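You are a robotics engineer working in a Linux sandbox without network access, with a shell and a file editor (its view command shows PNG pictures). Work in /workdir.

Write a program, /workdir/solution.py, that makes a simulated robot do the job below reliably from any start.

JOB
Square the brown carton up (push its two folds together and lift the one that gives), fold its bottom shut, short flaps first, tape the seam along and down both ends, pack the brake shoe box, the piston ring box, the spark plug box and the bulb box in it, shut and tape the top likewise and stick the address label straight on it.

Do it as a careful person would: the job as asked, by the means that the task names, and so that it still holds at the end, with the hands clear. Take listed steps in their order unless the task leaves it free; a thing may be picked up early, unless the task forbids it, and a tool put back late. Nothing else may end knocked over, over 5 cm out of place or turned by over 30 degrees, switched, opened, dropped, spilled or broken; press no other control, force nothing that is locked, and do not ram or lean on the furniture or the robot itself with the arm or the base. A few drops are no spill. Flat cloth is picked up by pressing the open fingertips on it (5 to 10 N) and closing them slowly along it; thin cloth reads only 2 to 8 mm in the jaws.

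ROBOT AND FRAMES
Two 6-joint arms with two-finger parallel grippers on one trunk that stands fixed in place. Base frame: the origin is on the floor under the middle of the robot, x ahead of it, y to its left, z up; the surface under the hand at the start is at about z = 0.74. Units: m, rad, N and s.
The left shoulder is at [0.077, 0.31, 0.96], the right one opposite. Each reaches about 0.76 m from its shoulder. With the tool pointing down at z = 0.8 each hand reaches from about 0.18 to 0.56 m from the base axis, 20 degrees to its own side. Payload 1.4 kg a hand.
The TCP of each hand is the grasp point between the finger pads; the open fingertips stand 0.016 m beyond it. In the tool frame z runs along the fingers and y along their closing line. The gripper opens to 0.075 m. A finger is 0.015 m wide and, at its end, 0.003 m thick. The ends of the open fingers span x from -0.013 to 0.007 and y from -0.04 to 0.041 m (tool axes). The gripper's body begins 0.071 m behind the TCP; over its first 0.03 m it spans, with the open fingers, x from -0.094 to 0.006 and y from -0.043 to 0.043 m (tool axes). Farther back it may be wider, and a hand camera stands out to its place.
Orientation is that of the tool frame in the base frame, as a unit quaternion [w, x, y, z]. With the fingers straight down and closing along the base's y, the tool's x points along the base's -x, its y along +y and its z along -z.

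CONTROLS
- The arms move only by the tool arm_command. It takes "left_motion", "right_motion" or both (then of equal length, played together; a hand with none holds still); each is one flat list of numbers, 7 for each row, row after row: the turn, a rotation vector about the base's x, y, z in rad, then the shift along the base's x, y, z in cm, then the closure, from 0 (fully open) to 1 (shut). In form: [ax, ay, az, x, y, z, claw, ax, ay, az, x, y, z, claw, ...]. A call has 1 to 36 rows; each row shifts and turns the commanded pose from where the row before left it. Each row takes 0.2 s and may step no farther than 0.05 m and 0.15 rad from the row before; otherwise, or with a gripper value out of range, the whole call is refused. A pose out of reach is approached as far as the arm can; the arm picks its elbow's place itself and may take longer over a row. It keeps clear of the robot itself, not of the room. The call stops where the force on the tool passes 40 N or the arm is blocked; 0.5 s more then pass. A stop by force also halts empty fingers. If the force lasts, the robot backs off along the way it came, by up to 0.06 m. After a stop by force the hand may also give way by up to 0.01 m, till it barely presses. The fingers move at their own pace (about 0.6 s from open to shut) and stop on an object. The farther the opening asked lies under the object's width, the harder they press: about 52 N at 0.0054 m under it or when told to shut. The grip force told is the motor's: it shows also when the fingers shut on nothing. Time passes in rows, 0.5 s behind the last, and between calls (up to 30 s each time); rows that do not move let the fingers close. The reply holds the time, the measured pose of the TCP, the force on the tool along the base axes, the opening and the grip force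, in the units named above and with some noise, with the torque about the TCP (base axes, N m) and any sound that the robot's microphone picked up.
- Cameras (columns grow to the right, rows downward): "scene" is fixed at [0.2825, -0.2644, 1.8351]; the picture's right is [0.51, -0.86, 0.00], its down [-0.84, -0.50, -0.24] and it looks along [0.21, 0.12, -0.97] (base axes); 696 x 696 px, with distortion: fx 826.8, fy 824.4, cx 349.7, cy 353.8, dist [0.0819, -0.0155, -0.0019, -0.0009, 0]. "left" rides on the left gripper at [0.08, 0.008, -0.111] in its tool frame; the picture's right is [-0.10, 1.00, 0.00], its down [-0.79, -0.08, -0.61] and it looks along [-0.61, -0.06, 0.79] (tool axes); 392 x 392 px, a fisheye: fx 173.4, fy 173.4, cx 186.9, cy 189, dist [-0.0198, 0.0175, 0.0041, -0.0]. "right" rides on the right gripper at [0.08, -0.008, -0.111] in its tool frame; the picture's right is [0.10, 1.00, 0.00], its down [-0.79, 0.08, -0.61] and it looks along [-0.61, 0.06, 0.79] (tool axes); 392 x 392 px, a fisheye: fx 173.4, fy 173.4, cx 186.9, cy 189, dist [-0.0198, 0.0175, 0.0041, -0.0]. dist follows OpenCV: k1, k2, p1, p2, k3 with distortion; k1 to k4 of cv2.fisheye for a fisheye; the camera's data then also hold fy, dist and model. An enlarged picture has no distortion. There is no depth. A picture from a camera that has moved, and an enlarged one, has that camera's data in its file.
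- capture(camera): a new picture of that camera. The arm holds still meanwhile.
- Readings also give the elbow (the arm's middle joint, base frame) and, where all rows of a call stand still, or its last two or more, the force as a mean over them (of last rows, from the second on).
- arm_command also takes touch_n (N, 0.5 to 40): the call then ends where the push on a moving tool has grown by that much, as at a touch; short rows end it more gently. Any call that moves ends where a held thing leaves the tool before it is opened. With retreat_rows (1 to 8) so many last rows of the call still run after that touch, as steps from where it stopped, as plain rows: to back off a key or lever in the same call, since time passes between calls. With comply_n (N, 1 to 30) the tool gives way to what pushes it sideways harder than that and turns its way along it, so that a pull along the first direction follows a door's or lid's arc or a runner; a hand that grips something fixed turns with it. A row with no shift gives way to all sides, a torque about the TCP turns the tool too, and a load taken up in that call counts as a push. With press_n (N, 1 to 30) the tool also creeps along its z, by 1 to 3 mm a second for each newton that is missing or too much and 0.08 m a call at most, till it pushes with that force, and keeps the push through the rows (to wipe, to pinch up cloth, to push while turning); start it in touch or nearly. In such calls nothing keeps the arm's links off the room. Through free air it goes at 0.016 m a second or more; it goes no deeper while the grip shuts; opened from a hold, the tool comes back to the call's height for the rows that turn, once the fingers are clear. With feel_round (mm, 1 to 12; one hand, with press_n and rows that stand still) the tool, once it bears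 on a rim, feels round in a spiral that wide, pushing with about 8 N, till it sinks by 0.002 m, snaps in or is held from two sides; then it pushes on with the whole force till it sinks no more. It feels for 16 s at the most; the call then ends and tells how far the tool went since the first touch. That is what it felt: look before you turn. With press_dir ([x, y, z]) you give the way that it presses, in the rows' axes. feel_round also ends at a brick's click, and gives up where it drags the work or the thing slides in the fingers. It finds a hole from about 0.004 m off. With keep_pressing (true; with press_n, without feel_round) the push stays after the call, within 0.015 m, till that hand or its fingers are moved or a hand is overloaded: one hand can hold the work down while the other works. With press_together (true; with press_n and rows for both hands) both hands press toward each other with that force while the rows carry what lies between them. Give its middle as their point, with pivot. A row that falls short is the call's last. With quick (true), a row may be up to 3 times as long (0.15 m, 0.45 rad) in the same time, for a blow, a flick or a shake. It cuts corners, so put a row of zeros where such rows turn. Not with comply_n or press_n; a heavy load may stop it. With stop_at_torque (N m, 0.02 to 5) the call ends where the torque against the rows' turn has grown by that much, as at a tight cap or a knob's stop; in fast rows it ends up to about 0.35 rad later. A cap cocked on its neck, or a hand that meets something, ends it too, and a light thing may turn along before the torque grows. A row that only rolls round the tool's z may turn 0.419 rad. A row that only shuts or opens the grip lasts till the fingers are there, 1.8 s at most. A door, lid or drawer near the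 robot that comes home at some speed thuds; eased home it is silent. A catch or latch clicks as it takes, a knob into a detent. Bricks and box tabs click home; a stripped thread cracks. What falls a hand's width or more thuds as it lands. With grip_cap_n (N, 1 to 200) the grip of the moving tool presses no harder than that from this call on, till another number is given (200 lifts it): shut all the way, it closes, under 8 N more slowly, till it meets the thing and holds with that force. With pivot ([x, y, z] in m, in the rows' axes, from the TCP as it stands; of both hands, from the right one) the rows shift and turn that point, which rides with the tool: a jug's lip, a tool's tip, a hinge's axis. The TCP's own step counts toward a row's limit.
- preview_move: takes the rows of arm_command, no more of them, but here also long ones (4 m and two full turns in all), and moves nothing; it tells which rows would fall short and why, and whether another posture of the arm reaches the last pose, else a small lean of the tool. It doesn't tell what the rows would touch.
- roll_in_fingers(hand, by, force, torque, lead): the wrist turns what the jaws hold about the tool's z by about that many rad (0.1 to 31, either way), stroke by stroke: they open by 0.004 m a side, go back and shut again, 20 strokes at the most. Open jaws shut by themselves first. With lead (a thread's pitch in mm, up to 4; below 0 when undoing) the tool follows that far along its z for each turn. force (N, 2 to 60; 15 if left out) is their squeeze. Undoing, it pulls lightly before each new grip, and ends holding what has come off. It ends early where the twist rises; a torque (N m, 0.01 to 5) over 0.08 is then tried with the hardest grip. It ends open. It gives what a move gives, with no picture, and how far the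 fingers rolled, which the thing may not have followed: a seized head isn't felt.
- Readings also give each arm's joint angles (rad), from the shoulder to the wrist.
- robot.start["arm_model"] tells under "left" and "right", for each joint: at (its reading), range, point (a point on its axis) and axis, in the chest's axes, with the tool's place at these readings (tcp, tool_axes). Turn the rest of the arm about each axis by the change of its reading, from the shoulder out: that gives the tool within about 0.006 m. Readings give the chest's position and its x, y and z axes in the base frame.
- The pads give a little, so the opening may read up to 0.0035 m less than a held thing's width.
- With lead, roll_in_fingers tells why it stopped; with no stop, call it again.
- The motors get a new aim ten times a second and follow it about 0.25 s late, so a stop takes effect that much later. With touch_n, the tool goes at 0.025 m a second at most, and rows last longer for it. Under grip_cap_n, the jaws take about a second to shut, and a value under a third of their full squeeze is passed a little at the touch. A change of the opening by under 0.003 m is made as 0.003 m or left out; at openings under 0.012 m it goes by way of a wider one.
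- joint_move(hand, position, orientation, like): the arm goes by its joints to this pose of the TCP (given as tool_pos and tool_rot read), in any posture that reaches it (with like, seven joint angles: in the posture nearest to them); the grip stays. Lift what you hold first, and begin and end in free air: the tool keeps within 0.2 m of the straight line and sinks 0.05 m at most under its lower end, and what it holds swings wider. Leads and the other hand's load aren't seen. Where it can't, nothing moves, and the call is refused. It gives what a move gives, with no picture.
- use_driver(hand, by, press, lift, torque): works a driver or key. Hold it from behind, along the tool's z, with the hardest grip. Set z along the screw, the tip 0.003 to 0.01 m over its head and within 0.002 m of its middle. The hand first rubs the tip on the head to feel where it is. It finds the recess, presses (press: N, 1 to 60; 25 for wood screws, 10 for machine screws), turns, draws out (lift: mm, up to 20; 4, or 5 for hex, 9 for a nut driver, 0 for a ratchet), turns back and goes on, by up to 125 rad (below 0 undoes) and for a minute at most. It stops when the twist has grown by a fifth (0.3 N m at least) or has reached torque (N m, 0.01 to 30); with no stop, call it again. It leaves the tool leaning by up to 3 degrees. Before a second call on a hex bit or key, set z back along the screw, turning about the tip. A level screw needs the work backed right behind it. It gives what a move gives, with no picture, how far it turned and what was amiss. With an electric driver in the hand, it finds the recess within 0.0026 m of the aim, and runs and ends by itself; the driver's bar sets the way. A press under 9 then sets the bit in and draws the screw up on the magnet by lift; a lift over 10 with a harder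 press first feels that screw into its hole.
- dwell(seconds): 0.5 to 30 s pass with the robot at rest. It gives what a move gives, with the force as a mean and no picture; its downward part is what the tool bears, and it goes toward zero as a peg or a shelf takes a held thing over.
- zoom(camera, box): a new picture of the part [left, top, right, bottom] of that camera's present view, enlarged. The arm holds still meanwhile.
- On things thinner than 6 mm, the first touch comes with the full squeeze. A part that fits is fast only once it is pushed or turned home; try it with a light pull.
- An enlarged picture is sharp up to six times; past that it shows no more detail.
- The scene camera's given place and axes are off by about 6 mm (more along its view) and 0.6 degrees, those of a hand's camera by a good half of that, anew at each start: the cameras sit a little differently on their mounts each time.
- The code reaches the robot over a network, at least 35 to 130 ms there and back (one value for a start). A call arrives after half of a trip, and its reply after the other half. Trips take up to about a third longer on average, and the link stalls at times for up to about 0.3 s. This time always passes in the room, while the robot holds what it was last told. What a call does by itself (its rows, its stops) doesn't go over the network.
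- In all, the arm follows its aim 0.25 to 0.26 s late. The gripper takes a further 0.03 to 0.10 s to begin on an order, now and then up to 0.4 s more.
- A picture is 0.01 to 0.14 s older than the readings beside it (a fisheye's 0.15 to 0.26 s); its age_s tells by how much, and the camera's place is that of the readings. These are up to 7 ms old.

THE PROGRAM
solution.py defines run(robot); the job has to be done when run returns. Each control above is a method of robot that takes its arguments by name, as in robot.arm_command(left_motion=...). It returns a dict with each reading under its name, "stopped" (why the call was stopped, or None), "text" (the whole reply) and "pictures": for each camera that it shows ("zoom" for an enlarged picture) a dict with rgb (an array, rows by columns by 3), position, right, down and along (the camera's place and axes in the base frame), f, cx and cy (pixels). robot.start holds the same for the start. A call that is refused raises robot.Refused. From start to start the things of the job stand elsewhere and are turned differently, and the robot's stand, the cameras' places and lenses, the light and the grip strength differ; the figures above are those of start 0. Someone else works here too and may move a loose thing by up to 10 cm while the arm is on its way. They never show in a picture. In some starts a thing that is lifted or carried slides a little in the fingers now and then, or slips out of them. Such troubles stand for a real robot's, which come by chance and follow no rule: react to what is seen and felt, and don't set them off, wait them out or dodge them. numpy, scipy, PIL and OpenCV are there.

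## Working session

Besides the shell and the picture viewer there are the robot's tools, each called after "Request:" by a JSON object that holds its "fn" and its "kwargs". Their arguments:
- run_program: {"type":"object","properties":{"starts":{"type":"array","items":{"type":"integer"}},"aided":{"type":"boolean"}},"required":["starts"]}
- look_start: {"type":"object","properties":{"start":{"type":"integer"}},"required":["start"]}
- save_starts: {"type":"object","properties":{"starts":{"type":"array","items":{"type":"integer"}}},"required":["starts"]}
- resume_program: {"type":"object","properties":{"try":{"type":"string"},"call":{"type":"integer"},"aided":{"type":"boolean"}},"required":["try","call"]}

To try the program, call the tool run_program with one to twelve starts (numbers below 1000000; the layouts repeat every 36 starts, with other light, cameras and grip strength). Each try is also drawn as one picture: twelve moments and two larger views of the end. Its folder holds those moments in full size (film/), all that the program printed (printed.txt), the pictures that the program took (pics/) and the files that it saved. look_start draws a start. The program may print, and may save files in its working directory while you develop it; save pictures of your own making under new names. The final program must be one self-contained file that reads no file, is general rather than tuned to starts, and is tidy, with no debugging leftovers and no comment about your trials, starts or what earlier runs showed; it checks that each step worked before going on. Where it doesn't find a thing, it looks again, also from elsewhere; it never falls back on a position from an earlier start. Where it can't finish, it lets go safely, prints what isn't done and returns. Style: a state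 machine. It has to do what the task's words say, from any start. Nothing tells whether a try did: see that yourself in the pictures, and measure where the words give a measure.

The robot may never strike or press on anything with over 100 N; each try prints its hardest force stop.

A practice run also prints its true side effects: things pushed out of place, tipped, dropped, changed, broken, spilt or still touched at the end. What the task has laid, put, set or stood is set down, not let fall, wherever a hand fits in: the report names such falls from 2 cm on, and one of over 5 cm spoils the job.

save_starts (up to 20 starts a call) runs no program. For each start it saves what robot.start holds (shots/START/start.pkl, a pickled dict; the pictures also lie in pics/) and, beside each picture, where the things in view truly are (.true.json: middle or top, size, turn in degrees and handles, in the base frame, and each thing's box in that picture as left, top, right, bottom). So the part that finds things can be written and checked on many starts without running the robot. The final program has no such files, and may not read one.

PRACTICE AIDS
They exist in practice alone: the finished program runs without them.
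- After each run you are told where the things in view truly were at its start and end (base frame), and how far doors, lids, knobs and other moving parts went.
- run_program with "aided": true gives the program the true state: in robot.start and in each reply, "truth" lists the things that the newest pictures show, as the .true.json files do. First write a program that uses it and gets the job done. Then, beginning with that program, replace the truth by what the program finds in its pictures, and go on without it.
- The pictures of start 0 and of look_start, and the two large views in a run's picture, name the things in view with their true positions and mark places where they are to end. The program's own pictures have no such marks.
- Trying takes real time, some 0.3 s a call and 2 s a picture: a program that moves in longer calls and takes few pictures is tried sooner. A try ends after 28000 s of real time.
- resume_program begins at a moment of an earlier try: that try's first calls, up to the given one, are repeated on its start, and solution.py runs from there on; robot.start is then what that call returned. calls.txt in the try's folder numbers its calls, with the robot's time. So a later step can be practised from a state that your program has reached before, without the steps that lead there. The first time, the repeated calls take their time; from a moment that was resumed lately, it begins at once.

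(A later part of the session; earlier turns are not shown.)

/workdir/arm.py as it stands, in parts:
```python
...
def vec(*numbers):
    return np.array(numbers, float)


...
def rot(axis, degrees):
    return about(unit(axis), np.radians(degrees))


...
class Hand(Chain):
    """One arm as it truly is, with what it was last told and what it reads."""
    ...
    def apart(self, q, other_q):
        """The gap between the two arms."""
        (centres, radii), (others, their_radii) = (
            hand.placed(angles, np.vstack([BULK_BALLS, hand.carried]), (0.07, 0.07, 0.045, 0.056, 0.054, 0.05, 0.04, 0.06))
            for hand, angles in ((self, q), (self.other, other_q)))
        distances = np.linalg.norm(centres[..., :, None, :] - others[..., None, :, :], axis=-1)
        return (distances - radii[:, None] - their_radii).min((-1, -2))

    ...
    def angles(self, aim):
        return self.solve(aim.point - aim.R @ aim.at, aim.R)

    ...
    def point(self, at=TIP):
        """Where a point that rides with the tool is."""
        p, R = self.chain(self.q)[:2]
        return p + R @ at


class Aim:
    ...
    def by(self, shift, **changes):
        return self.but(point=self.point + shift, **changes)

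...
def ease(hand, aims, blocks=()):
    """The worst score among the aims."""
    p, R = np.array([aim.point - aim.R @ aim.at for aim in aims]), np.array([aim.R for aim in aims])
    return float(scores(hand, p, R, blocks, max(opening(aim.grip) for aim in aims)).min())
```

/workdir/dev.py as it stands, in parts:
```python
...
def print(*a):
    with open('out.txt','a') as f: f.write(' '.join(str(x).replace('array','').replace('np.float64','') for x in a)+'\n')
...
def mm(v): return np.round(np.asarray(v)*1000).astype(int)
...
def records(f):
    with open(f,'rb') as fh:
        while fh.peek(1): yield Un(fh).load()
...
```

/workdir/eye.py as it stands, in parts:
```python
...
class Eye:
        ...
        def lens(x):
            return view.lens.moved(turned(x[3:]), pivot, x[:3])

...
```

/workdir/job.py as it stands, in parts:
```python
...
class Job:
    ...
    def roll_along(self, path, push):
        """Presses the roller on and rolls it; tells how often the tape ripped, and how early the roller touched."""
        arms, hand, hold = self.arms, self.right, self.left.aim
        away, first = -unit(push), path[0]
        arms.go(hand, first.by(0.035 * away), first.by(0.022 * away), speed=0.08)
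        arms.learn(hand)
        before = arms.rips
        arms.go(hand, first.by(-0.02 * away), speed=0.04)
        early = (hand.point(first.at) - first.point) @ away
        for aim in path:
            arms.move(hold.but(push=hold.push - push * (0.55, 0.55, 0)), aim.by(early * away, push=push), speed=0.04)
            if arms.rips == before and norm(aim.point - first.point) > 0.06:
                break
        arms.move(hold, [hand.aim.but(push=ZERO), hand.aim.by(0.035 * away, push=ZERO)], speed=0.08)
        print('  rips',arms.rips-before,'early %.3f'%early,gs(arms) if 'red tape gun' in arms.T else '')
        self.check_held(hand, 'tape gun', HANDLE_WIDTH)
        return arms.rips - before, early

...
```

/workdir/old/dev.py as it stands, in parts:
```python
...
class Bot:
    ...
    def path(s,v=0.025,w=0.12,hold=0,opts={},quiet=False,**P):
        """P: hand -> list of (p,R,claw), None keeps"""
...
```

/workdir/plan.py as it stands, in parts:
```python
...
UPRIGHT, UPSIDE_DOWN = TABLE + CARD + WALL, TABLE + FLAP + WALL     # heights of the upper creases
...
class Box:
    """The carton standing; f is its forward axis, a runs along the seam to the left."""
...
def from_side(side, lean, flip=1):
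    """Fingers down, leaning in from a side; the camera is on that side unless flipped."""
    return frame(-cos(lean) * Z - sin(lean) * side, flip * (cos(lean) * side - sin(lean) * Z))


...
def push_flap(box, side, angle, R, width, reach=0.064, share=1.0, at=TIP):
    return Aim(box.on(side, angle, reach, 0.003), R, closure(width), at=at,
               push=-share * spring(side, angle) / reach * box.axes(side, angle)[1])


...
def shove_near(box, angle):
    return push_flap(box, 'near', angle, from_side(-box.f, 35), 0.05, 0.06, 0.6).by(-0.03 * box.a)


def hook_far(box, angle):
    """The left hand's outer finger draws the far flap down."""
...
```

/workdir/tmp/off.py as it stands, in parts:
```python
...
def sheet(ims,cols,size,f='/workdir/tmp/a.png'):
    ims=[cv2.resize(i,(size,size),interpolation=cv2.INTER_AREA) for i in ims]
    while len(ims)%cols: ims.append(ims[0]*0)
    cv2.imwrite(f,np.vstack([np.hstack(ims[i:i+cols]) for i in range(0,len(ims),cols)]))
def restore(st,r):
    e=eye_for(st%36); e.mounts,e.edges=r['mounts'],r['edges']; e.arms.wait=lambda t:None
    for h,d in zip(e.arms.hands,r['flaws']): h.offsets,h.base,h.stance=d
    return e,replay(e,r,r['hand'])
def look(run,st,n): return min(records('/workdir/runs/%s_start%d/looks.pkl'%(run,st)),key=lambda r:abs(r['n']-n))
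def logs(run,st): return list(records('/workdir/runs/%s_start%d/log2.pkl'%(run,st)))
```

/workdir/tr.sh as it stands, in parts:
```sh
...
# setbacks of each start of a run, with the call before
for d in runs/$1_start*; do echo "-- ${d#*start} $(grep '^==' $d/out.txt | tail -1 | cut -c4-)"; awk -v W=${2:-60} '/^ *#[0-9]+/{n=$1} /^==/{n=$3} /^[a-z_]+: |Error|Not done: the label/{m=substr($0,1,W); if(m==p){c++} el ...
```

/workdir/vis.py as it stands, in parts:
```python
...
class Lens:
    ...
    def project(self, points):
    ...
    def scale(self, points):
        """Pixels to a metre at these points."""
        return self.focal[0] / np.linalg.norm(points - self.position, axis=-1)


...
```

```bash
cd /workdir && cat vis.py
```

```text
from plan import *
from copy import copy

import cv2
from scipy.ndimage import map_coordinates
from scipy.optimize import least_squares

# --------------------------------------------------------------------------
# Pictures
# --------------------------------------------------------------------------
HUES = {    # direction and half width in degrees, least and most strength, in logs of red and blue over green
    'table': (-170, 40, 0.1, 0.42), 'card': (-60, 18, 0.19, 9), 'red': (-14, 13, 0.35, 9),
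    'yellow': (-88, 9, 0.5, 9), 'green': (-143, 17, 0.42, 9), 'blue': (138, 24, 0.3, 9), 'white': (0, 180, 0, 0.14)}
TABLE_TINT = vec(-0.22, 0, -0.05)
CELL = 0.002                  # of maps of the table
CORNERS = np.array(list(product((-0.5, 0.5), repeat=3)))
RIDGES = np.array([(i, j) for i in range(8) for j in range(i) if i ^ j in (1, 2, 4)])


def corners(block):
    return block.centre + (CORNERS * block.size) @ block.R.T


def hides(block, eye, points):
    """Whether the block lies between the eye and each point."""
    start, ways = (eye - block.centre) @ block.R, (points - eye) @ block.R + 1e-12
    bounds = np.array([(side * block.size - start) / ways for side in (-0.5, 0.5)])
    return bounds.min(0).max(-1) < np.minimum(bounds.max(0).min(-1), 1)


def sample(image, pixels, order=1, outside=0):
    return map_coordinates(image, (pixels[..., 1], pixels[..., 0]), order=order, cval=outside)


class Lens:
    """Where a camera stands and how it maps the room to pixels."""

    def __init__(self, picture):
        self.position = np.array(picture['position'], float)
        self.R = frame(picture['along'], np.array(picture['right']))
        self.focal, self.centre = vec(picture['f'], picture.get('fy', picture['f'])), vec(picture['cx'], picture['cy'])
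        self.fisheye = picture.get('model') == 'fisheye'
        self.dist = vec(*picture.get('dist', ()), 0, 0, 0, 0, 0)[:5]

    def moved(self, turn, pivot, shift):
        lens = copy(self)
        lens.position, lens.R = pivot + shift + turn @ (self.position - pivot), turn @ self.R
        return lens

    def project(self, points):
        d = (points - self.position) @ self.R
        if self.fisheye:
            aside = np.linalg.norm(d[..., :2], axis=-1, keepdims=True) + 1e-12
            angle = np.minimum(np.arctan2(aside, d[..., 2:]), 1.7)
            flat = d[..., :2] / aside * angle * np.polyval([*self.dist[3::-1], 1], angle ** 2)
        else:
            k1, k2, p1, p2, k3 = self.dist
            flat = d[..., :2] / np.maximum(d[..., 2:], 0.02)
            r2 = np.minimum((flat ** 2).sum(-1, keepdims=True), 1)
            flat = flat * (np.polyval([k3, k2, k1, 1], r2) + 2 * flat @ [[p2], [p1]]) + r2 * (p2, p1)
        return self.centre + self.focal * flat

    def scale(self, points):
        """Pixels to a metre at these points."""
        return self.focal[0] / np.linalg.norm(points - self.position, axis=-1)


class View:
    """A picture with its lens, its colours told apart, and the parts in which the robot hides the room."""

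    def __init__(self, rgb, lens):
        self.lens = lens
        rgb = cv2.GaussianBlur(rgb.astype(np.float32), (0, 0), 0.7) + 3
        self.rgb = rgb * np.exp(-self.table_tint(rgb)).astype(np.float32)
        red, green, blue = np.log(self.rgb).transpose(2, 0, 1)
        self.hue = np.degrees(np.arctan2(blue - green, red - green))
        self.strength = np.hypot(red - green, blue - green)
        self.shape, self.masks = green.shape, {}
        self.hidden = (self.rgb.max(2) < 12).astype(np.uint8)

    def table_tint(self, rgb):
        """The camera's colour cast, told from the table."""
        pixels = self.lens.project(np.array(list(product(np.arange(0.3, 0.66, 0.01), np.arange(-0.6, 0.3, 0.01), [TABLE]))))
        logs = np.log(np.column_stack([sample(plane, pixels, 0, 1) for plane in rgb.transpose(2, 0, 1)]))
        tints = (logs - logs[:, 1:2] - TABLE_TINT)[logs[:, 1] > 3.5]
        tint = ZERO
        for reach in (0.15, 0.1, 0.07, 0.05):
            near = np.linalg.norm(tints - tint, axis=1) < reach
            tint = np.median(tints[near], axis=0) if near.sum() > 30 else tint
        return tint

    def mask(self, colour):
        if colour not in self.masks:
            hue, spread, least, most = HUES[colour]
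            mask = (abs(wrap(self.hue - hue)) <= spread) & (self.strength >= least) & (self.strength < most)
            bright = 1.5 * np.median(self.rgb[..., 1][self.mask('table') > 0]) if colour == 'white' else 22
            self.masks[colour] = (mask & (self.rgb.max(2) > bright)).astype(np.float32)
        return self.masks[colour]

    def shade(self, colour):
        """How much of a colour each pixel holds; unlike the mask it mixes evenly across an edge."""
        if colour == 'white':
            return self.rgb.min(2)
        hue = HUES[colour][0]
        return self.rgb @ np.float32((cos(hue), -cos(hue) - sin(hue), sin(hue)))

    def paint(self, image, points, value=1, lens=None):
        """Fills the convex hull of some points of the room."""
        pixels = np.clip((lens or self.lens).project(points), -2000, 2000)
        cv2.fillConvexPoly(image, cv2.convexHull(np.int32(16 * pixels)), value, shift=4)

    def cover(self, blocks, lens=None):
        image = np.zeros(self.shape, np.uint8)
        for block in blocks:
            ends = corners(block)[RIDGES]
            self.paint(image, np.linspace(ends[:, 0], ends[:, 1], 5 if self.lens.fisheye else 2).reshape(-1, 3), 1, lens)
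        return image

    def evidence(self, colour):
        """For each pixel, how much it speaks for a thing of this colour being there."""
        return (1.3 * self.mask(colour) - 0.3 - 0.7 * self.mask('table')) * (1 - self.hidden)

    def map(self, image, height, low, high):
        """An image as it would lie at a height, between two corners of the table."""
        grid = np.meshgrid(*(np.arange(a, b, CELL) for a, b in zip(low, high)), [height], indexing='ij')
        return sample(image, self.lens.project(np.stack(grid, -1)[:, :, 0]))

    def rims(self, colour, height, low, high):
        """The outlines of the patches of a colour as they would lie at a height, the largest first."""
        cells = np.uint8(self.map(self.mask(colour) * (1 - self.hidden), height, low, high) > 0.5)
        cells = cv2.morphologyEx(cells, cv2.MORPH_CLOSE, np.ones((3, 3), np.uint8))
        cells = cv2.morphologyEx(cells, cv2.MORPH_OPEN, np.ones((3, 3), np.uint8))
        rims = cv2.findContours(cells, cv2.RETR_EXTERNAL, cv2.CHAIN_APPROX_NONE)[0]
        return [np.float32(low + CELL * rim[:, 0, ::-1]) for rim in sorted(rims, key=cv2.contourArea, reverse=True)]

    def patches(self, colour, height, low, high):
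        """The patches of a colour as flat blocks with x the long way."""
        rectangles = map(cv2.minAreaRect, self.rims(colour, height, low, high))
        return [Block(vec(*centre, height), vec(max(size) + CELL, min(size) + CELL, 0),
                      rot(Z, wrap(yaw + 90 * (size[1] > size[0]), 180))) for centre, size, yaw in rectangles]

    def match(self, model, colour, start, steps, rounds=4):
        """Climbs to the numbers for which the model's blocks cover the most of a colour and the least of others."""
        evidence = self.evidence(colour)

        def worth(x):
            cover = self.cover(model(x))
            return cv2.mean(evidence, cover)[0] * cv2.countNonZero(cover)

        x, best = np.array(start, float), worth(start)
        for scale in 0.5 ** np.arange(rounds):
            before = -np.inf
            while best > before:
                before = best
                for step in scale * np.vstack([np.diag(steps), -np.diag(steps)]):
                    value = worth(x + step)
                    if value > best + 1:
                        x, best = x + step, value
        return x, best

    def share(self, blocks, colour):
        """How much of what can be seen of the blocks has a colour."""
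        seen = self.cover(blocks) & ~self.hidden
        return cv2.mean(self.mask(colour), seen)[0] if cv2.countNonZero(seen) > 20 else 0.0


class Outline:
    """Points on the outline of a thing in a view, and where the picture shows that outline to be."""

    def __init__(self, view, lens, blocks, colour, before, reach):
        owners, places, ways = [], [], []
        for index, block in enumerate(blocks):
            facing = (lens.position - block.centre) @ block.R
            for i, j in RIDGES:
                middle, way = (CORNERS[i] + CORNERS[j]) / 2 * block.size, (CORNERS[i] - CORNERS[j]) * block.size
                seen = ((facing - middle) * np.sign(middle + 1e-9 * (CORNERS[i] + CORNERS[j])) > 0).sum()
                count = int(min(norm(way) * lens.scale(block.centre) / 4, 6 + norm(way) / 0.012))
                if count and seen == 1:
                    places += list(middle + np.linspace(-0.5, 0.5, 2 * count + 1)[1::2, None] * way)
                    owners, ways = owners + [index] * count, ways + [unit(block.R @ way)] * count
        self.owners, self.places = np.array(owners, int), np.reshape(places, (-1, 3))
        points = self.points(blocks)
        pixels = lens.project(points)
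        along = lens.project(points + 0.001 * np.reshape(ways, (-1, 3))) - pixels
        normals = along[:, ::-1] * (1, -1) / (np.linalg.norm(along, axis=1, keepdims=True) + 1e-9)
        cover = view.cover(blocks, lens)
        ahead, behind = (sample(cover, pixels + side * 2 * normals, 0) for side in (1, -1))
        normals[ahead > 0] *= -1
        steps = np.arange(-reach - 2.5, reach + 3, 0.5)
        lines = pixels[:, None] + steps[:, None] * normals[:, None]
        blind = sample(view.hidden | view.cover(before, lens), lines, 0, 1)
        shade, mask = sample(view.shade(colour), lines), sample(view.mask(colour), lines)
        falls = np.maximum(shade[:, 3:-5] - shade[:, 5:-3], 0)
        likely = mask[:, :-8] * (1 - 0.9 * mask[:, 8:]) * (1 - (blind[:, :-8] | blind[:, 8:]))
        low, peak, high = falls[:, :-2], falls[:, 1:-1], falls[:, 2:]
        worth = peak * likely[:, 1:-1] * (peak >= np.maximum(low, high))
        best = np.arange(len(worth)), np.argmax(worth * np.exp(-(steps[5:-5] / reach) ** 2 / 2), axis=1)
        offsets = steps[5:-5][best[1]] + (0.25 * (high - low) / (2 * peak - low - high + 1e-6))[best]
        wanted = (ahead != behind) & (blind[:, len(steps) // 2] == 0)
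        found = wanted & (worth[best] > 0.3 * peak[best]) & (peak[best] > 3)
        self.offsets = offsets[found]
        self.met = (abs(self.offsets) < 2).sum() / (wanted.sum() + 3)     # the share of it that is where it should be
        self.owners, self.places, self.normals = self.owners[found], self.places[found], normals[found]
        self.pixels = pixels[found] + self.offsets[:, None] * self.normals

    def points(self, blocks):
        centres, axes = np.array([block.centre for block in blocks]), np.array([block.R for block in blocks])
        return centres[self.owners] + np.einsum('nij,nj->ni', axes[self.owners], self.places)

    def errors(self, lens, blocks):
        return ((lens.project(self.points(blocks)) - self.pixels) * self.normals).sum(1)


def adjust(scene, start, spread, reaches, outlines=None):
    """Finds the numbers for which the outlines fit. For any numbers, scene gives a list of sightings:
    the view, its lens, a thing's blocks, its colour, and the blocks that hide it."""
    x, given = np.array(start, float), outlines
    for reach in reaches:
        outlines = given or [Outline(*sighting, reach) for sighting in scene(x)]

        def errors(trial):
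            pixels = np.concatenate([outline.errors(*sighting[1:3]) for outline, sighting in zip(outlines, scene(trial))])
            soft = 0.25 * reach + 0.3
            return np.r_[soft * np.sign(pixels) * np.sqrt(np.log1p((pixels / soft) ** 2)), 2 * (trial - start) / spread]

        x = least_squares(errors, x, x_scale=spread, max_nfev=8, xtol=1e-3, ftol=1e-3).x
    return x, outlines
```

```bash
cd /workdir && grep -A12 "left the tool;" runs/103_start26/out.txt | cut -c1-150 | head -24; python3 - <<'E'
import sys; sys.path.insert(0,'tmp')
from off import *
ims=[]
def crop(run,st,n,half=0.17,at=None):
    r=look(run,st,n); e,v=restore(st,r); c=np.array(r['T']['red tape gun']['centre']); p=v.lens.project(c); h=half*v.lens.scale(c)
    M=np.array([[220/h,0,220-p[0]*220/h],[0,220/h,220-p[1]*220/h]])
    im=cv2.warpAffine(cv2.imdecode(r['pic']['rgb'],1)[...,::-1],M,(440,440),flags=cv2.INTER_CUBIC); cv2.putText(im,'%d #%d %s'%(st,r['n'],r['hand']),(10,30),0,0.7,(255,255,255),2); ims.append(im)
print([(r['n'],r['hand']) for r in records('runs/107_start9/looks.pkl') if r['n']>295])
for n in (300,319,320,323,336): crop(107,9,n)
crop(107,0,120)
sheet(ims,3,440)
l=[l for l in logs(103,26)][-1]; print(l['T']['red tape gun'])
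E
ls runs/107_start9/film
```

```text
  #265 stopped in row 3 (right hand): the held thing left the tool; [-0.  2.  4.] [0. 0. 0.]
tape: a move was cut short: stopped in row 3 (right hand): the held thing left the tool; the commanded pose is now the measured one
  #266 stopped in row 1 (right hand): the held thing left the tool; [-0.  1.  3.] [ 0. -2.  0.]
 #273 B[ 382 -109] y17 90/90/90/90 q0.8 0.9 e[-5 -2] 1 C [ 387 -107  876] y17 p0 bb=53? fb=53 lb=88? rb=88
== tape #273 t581 r16
 #275 B[ 371 -162] y25 90/90/90/90 q0.8 0.9 e[-4 -3] 0 C [ 375 -159  876] y24 p0 bb=54 fb=52 lb=87 rb=87
 #277 B[ 370 -160] y23 90/90/90/90 q0.9 0.9 e[-4 -3] 0 C [ 374 -157  876] y23 p0 bb=52 fb=52 lb=87 rb=87
 #279 B[ 347 -216] y33 90/90/90/90 q0.8 0.9 e[-4 -3] 0 C [ 350 -213  876] y32 p0 bb=55 fb=52 lb=87 rb=87
 #281 B[ 347 -216] y32 90/90/90/90 q0.8 0.9 e[-4 -3] 0 C [ 351 -213  876] y32 p0 bb=52 fb=52 lb=87 rb=87
 #283 B[ 314 -252] y45 90/90/90/90 q0.6 0.9 e[-4 -4] 0 C [ 318 -248  876] y45 p0 bb=55 fb=52 lb=87 rb=87
 #285 B[ 314 -252] y45 90/90/90/90 q0.7 0.9 e[-4 -4] 0 C [ 318 -248  876] y45 p0 bb=52 fb=52 lb=87 rb=87
tape: the carton does not stay in its place
 #292 B[ 314 -252] y45 90/90/90/90 q0.7 0.9 e[-4 -4] 0 C [ 318 -248  876] y45 p0 bb=52 fb=52 lb=87 rb=87
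== tape #292 t624 r17
 #294 B[ 308 -265] y49 90/90/90/90 q0.4 0.9 e[-1 -7] 0 C [ 309 -258  876] y49 p0 bb=55 fb=52 lb=87 rb=87
[(300, 'right'), (315, None), (317, None), (319, None), (320, None), (323, 'right'), (332, None), (334, None), (336, None), (345, None), (347, None), (349, None), (358, None), (360, None), (362, None), (371, None)]
{'name': 'red tape gun', 'centre': [0.415, -0.51, 0.769], 'size': [0.307, 0.125, 0.058], 'yaw': 44.0, 'tilt': 0, 'foot_top_z': [0.74, 0.798], 'handles': [[0.359, -0.587, 0.769]]}
00_0s.png
01_30s.png
02_59s.png
03_103s.png
04_163s.png
05_225s.png
06_274s.png
07_379s.png
08_531s.png
09_703s.png
10_752s.png
11_850s.png
```

View /workdir/tmp/a.png

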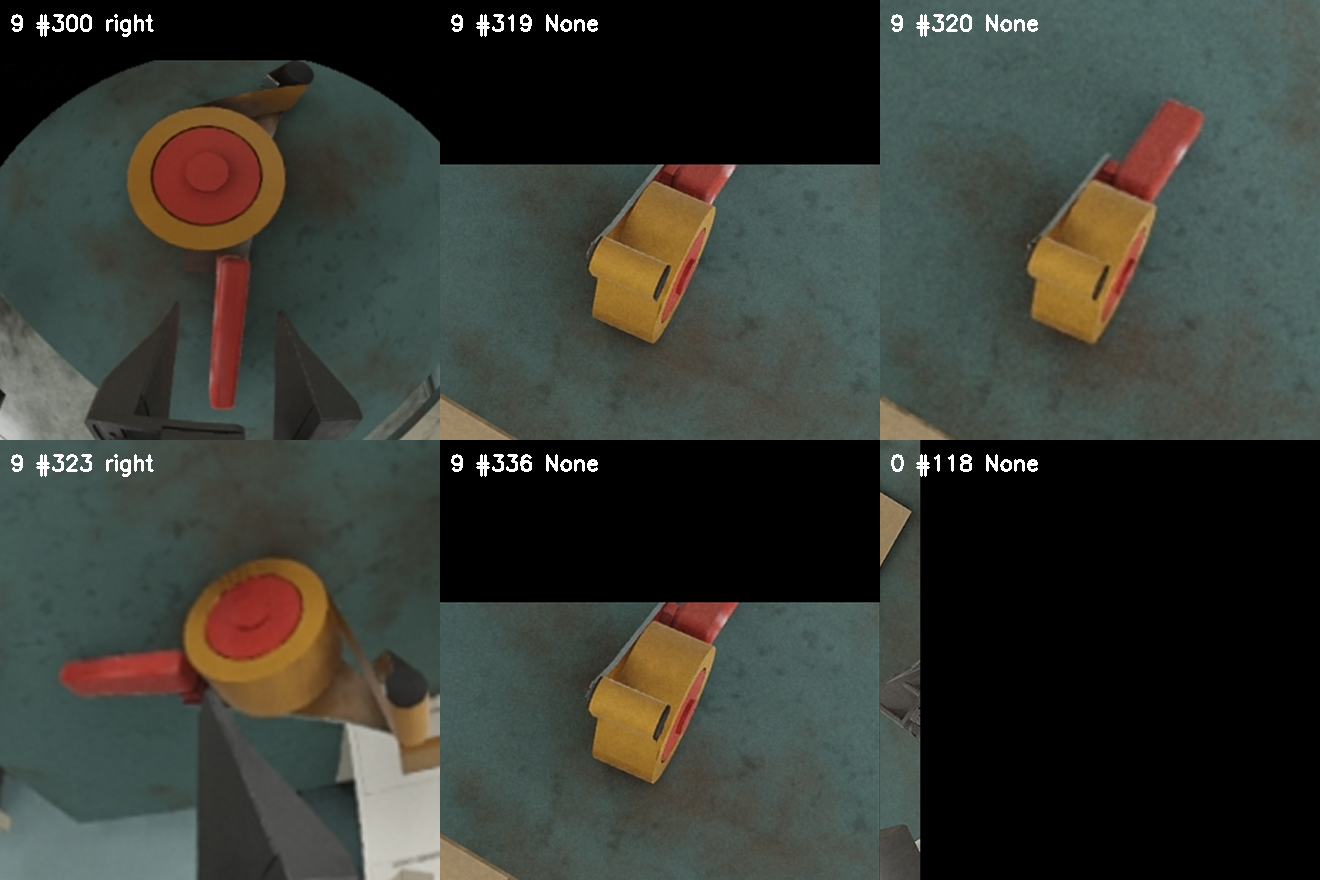

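```bash
cd /workdir && for s in 0 1 2 11 14 17 18 21 23; do echo "$s: $(grep rips runs/107_start$s/out.txt | sed 's/.*rips \([0-9]*\) early \([^ ]*\) roller \[ *[-0-9]* *\([-0-9]*\).*/\1(\3)/' | tr '\n' ' ') snaps $(grep -c snap runs/107_start$s/out.txt) | $(grep -E 'hanging|Not done' runs/107_start$s/out.txt | tr '\n' ' ') $(grep ' label' runs/107_start$s/out.txt | tail -1)"; done; grep -h "heard" runs/107_start*/out.txt | sed 's/ *#[0-9]* //' | sort | uniq -c; python3 - <<'E'
import sys; sys.path.insert(0,'tmp')
from off import *
ims=[]
for st in (0,1,2,11,14,17,18,21,23):
    r=list(records('runs/107_start%d/looks.pkl'%st))[-1]; im=cv2.imdecode(r['pic']['rgb'],1)[...,::-1]; h=im.shape[0]; im=np.ascontiguousarray(im[h//5:-h//5,h//5:-h//5]); cv2.putText(im,str(st),(10,30),0,1,(255,255,255),2); ims.append(im)
sheet(ims,5,300)
E
```

```text
0: 3(12) 7(13) 3(11) 7(12) 5(9) 6(16) 5(8) 6(11)  snaps 4 |   hanging [1 2 0] 1   #716 label [ 373 -101  848] e[-3  2  3] 1
1: 4(14) 5(19) 3(20) 0(26) 7(14) 5(3) 7(4) 5(3) 5(11)  snaps 5 |   hanging [-3  2  0] -0   #854 label [341 -92 848] e[-2 -5  3] -0
2: 3(10) 7(15) 2(9) 4(13) 3(24) 0(28) 7(18) 5(14) 7(15) 5(14) 7(22)  snaps 5 |   hanging [4 5 0] 0   #775 label [378 -92 848] e[ 0 -6  3] 0
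11: 4(14) 6(19) 3(6) 7(16) 5(7) 6(18) 5(8) 6(20)  snaps 4 |   hanging [-1  0  0] -1   #788 label [341 -99 848] e[-6 -4  3] 0
14: 3(9) 7(16) 3(12) 7(20) 4(11) 7(17) 4(14) 7(17)  snaps 4 |   hanging [4 0 0] 1   #754 label [365 -96 848] e[-12   2   3] 0
17: 4(7) 6(19) 4(7) 6(18) 5(11) 6(19) 5(9) 6(17)  snaps 4 |   hanging [-1 -1  0] 1   #705 label [345 -99 848] e[-17   3   3] -0
18: 3(10) 7(19) 3(11) 7(16) 5(10) 6(18) 5(6) 6(14)  snaps 4 |   hanging [2 8 0] 0   #708 label [385 -89 848] e[ 6 14  3] 0
21: 4(1) 6(6) 3(13) 7(17) 5(9) 6(18) 5(2) 6(12)  snaps 4 |   hanging [-2 -5  0] 1   #754 label [340 -95 848] e[-5  4  3] 0
23: 4(16) 6(15) 3(10) 7(10) 6(12) 6(19) 6(16) 6(18)  snaps 4 |   hanging [5 0 0] 2   #862 label [ 315 -197  848] e[-8 -2  3] -0
     41 heard: snap
      1 heard: thud
```

View /workdir/tmp/a.png

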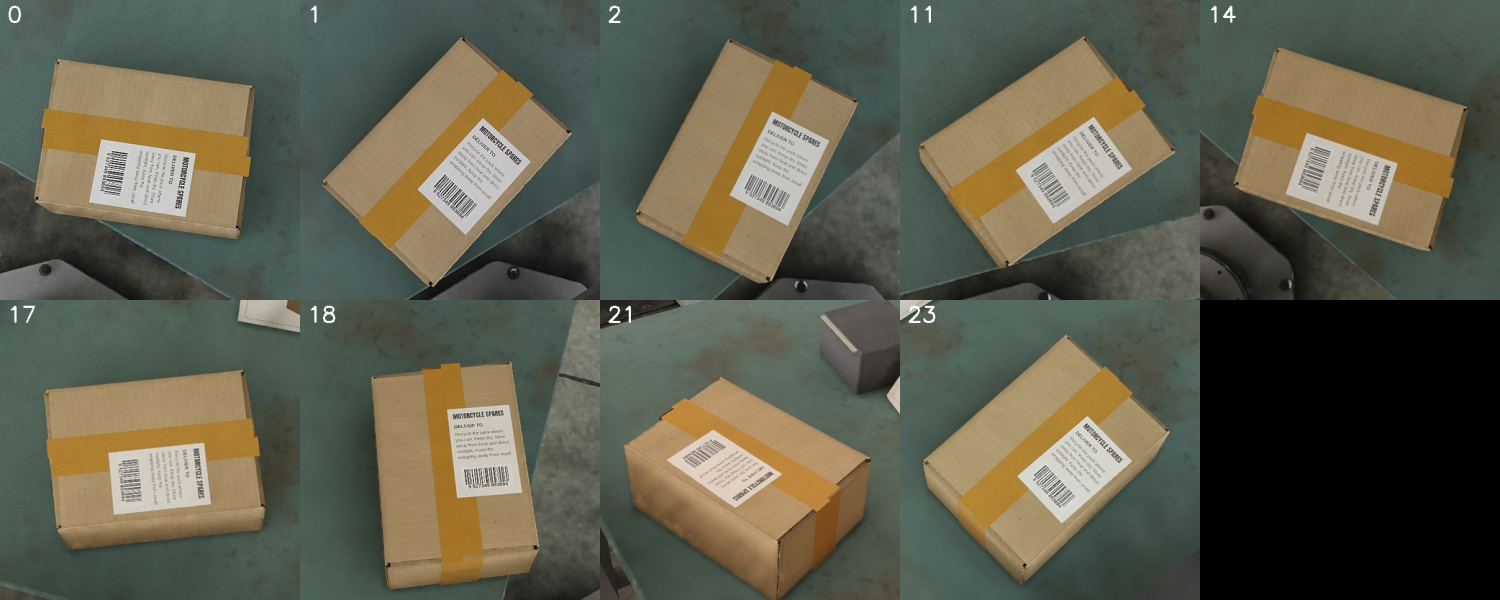

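```bash
cd /workdir && cp arm.py plan.py vis.py eye.py job.py bak/ && cat > tmp/t31.py <<'E'
import sys; sys.path.insert(0,'/workdir/tmp')
from off import *
L,R=Hand('left'),Hand('right'); L.other,R.other=R,L
def hook2(box,angle,top):
    width = np.interp(angle, [0, 30], [0.075, 0.045])
    Rr = rot(box.a, -np.interp(angle, (0, 22, 32, 45, 70), (12, top-4, top, top-10, 0))) @ from_side(box.a, 40)
    sign=np.sign(Rr[:,1]@box.f)
    reach, share = (np.interp(angle, (12, 30, 60), values) for values in ((0.063, 0.062, 0.046), (1.3, 1.05, 0.8)))
    return push_flap(box, 'far', angle, Rr, width, reach, share, vec(-0.002, sign * width / 2, 0.016)).by(0.078 * box.a),sign
for xy,yaw,rim in (((.385,-.115),15,UPSIDE_DOWN),((.37,-.12),20,UPSIDE_DOWN),((.45,-.06),18,UPSIDE_DOWN),((.385,-.075),19,UPRIGHT),((.45,-.04),19,UPRIGHT),((.385,-.12),19,UPRIGHT)):
    box=Box(xy,yaw,rim); R.q=R.angles(shove_near(box,90))
    for name,f in (('old',lambda a:hook_far(box,a)),('new30',lambda a:hook2(box,a,30)[0])):
        print(xy,yaw,name,' '.join('%.2f/%d'%(ease(L,[f(a)]),1000*L.apart(L.angles(f(a)),R.q)) for a in (0,12,22,32,45,60,75)),np.degrees(L.angles(f(32))).round())
print(hook2(box,10,30)[1])
E
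python3 tmp/t31.py
```

```text
(0.385, -0.115) 15 old 1.09/50 1.09/50 1.09/50 1.09/48 1.10/45 1.10/45 1.10/43 [ 41.  16.  89.  36.  74. -27.]
(0.385, -0.115) 15 new30 1.09/55 1.10/45 1.10/37 1.10/32 1.10/35 1.10/41 1.10/44 [ 48.   9. 108.  15.  93. -39.]
(0.37, -0.12) 20 old 1.10/50 1.10/50 1.10/50 1.10/48 1.10/45 1.10/45 1.10/43 [ 45.  13.  94.  34.  80. -20.]
(0.37, -0.12) 20 new30 1.10/55 1.10/45 1.10/37 1.10/32 1.10/35 1.10/41 1.10/44 [ 53.   7. 110.  16. 100. -33.]
(0.45, -0.06) 18 old 1.08/50 1.08/50 1.08/50 1.08/48 1.09/45 1.09/45 1.09/43 [ 30.  21.  84.  40.  70. -33.]
(0.45, -0.06) 18 new30 1.08/55 1.10/45 1.10/37 1.10/32 1.10/35 1.10/41 1.09/44 [ 36.  10. 106.  15.  86. -45.]
(0.385, -0.075) 19 old 1.10/50 1.10/50 1.10/50 1.10/48 1.10/45 1.10/45 1.10/43 [ 37.  13. 113.  16.  75. -26.]
(0.385, -0.075) 19 new30 1.10/55 1.10/45 1.10/37 1.10/32 1.10/35 1.10/41 1.10/44 [ 46.   9. 128.  -5.  94. -38.]
(0.45, -0.04) 19 old 1.10/50 1.10/50 1.10/50 1.10/48 1.10/45 1.10/45 1.10/43 [ 28.  21. 102.  22.  69. -34.]
(0.45, -0.04) 19 new30 1.10/55 1.10/45 1.10/37 1.10/32 1.10/35 1.10/41 1.10/44 [ 34.  15. 121.  -4.  86. -46.]
(0.385, -0.12) 19 old 1.10/50 1.10/50 1.10/50 1.10/48 1.10/45 1.10/45 1.10/43 [ 43.  19. 105.  17.  78. -22.]
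(0.385, -0.12) 19 new30 1.10/55 1.10/45 1.10/37 1.10/32 1.10/35 1.10/41 1.10/44 [ 51.  16. 119.  -3.  98. -35.]
1.0
```

```bash
cd /workdir && sed -i 's/@ from_side(box.a, 40)/@ from_side(box.a, np.interp(angle,(0,32,45,70),(46,52,50,41)))/; s/(12, top-4, top, top-10, 0)/(12, top-3, top, top-12, 0)/' tmp/t31.py && python3 tmp/t31.py | grep new
```

```text
(0.385, -0.115) 15 new30 1.10/64 1.10/57 1.10/53 1.10/53 1.10/52 1.10/49 1.10/45 [ 44.   4. 120.  -1.  82. -41.]
(0.37, -0.12) 20 new30 1.10/64 1.10/57 1.10/53 1.10/53 1.10/52 1.10/49 1.10/45 [ 50.   1. 123.  -2.  91. -36.]
(0.45, -0.06) 18 new30 1.10/64 1.10/57 1.10/53 1.10/53 1.10/52 1.10/49 1.09/45 [ 32.   7. 117.   0.  74. -47.]
(0.385, -0.075) 19 new30 1.10/64 1.10/57 1.10/53 1.09/53 1.10/52 1.10/49 1.10/45 [ 41.   7. 138. -23.  83. -41.]
(0.45, -0.04) 19 new30 1.10/64 1.10/57 1.10/53 1.10/53 1.10/52 1.10/49 1.10/45 [ 29.  14. 130. -19.  73. -47.]
(0.385, -0.12) 19 new30 1.10/64 1.10/57 1.10/53 1.10/53 1.10/52 1.10/49 1.10/45 [ 47.  13. 131. -22.  88. -38.]
```

```bash
cd /workdir && python3 - <<'E'
import sys; sys.path.insert(0,'tmp')
from off import *
for st in (0,1,2,6,9,11,14,15,17,18,21,23):
    out=[]; ls=logs(107,st)
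    for l,m in zip(ls,ls[1:]):
        if l['job']['state'] in ('stand','right_up') and l['w'][0]<0.008 and m['w'][0]>0.02 and l['w'][0]>0.001:
            h=Hand('left'); h.offsets,h.base,h.stance=l['flaws'][0]; h.q=l['q'][0]; aim=l['h'][0][4]; out.append(mm(h.point(aim.at)-aim.point))
    print(st,*out)
E
grep -h '!limit' runs/107_start{0,1,2,9,11,14,15,17,18,21,23}/out.txt | sed 's/.*limit//' | sort | uniq -c | sort -k1nr | head -30
```

```text
0 [-4 -1 -1] [-2  0  3]
1 [-5  1 -2] [-2  2  4]
2 [-4 -1 -2] [0 3 8]
6 [22  0 26]
9 [-6  2  3]
11 [-6 -2  1] [ 0 -2  5]
14 [-4  2  0] [0 3 5]
15 [-6 -1  1] [1 1 4]
17 [-1  0  5] [-1  0  5]
18 [ 0 -4  5] [0 5 6]
21 [-3 -5  1] [ 3 -1  7]
23 [6 2 8] [0 0 6]
      2  right [0. 0. 0. 3. 0. 0.]
      1  right [ 0.  0. 10. 11.  0.  0.]
      1  right [ 0.  0. 16. 14.  0.  0.]
      1  right [0. 0. 0. 0. 0. 3.]
      1  right [0. 0. 0. 2. 0. 0.]
      1  right [0. 0. 0. 4. 0. 0.]
      1  right [0. 0. 3. 6. 0. 0.]
      1  right [0. 0. 7. 8. 0. 0.]
```

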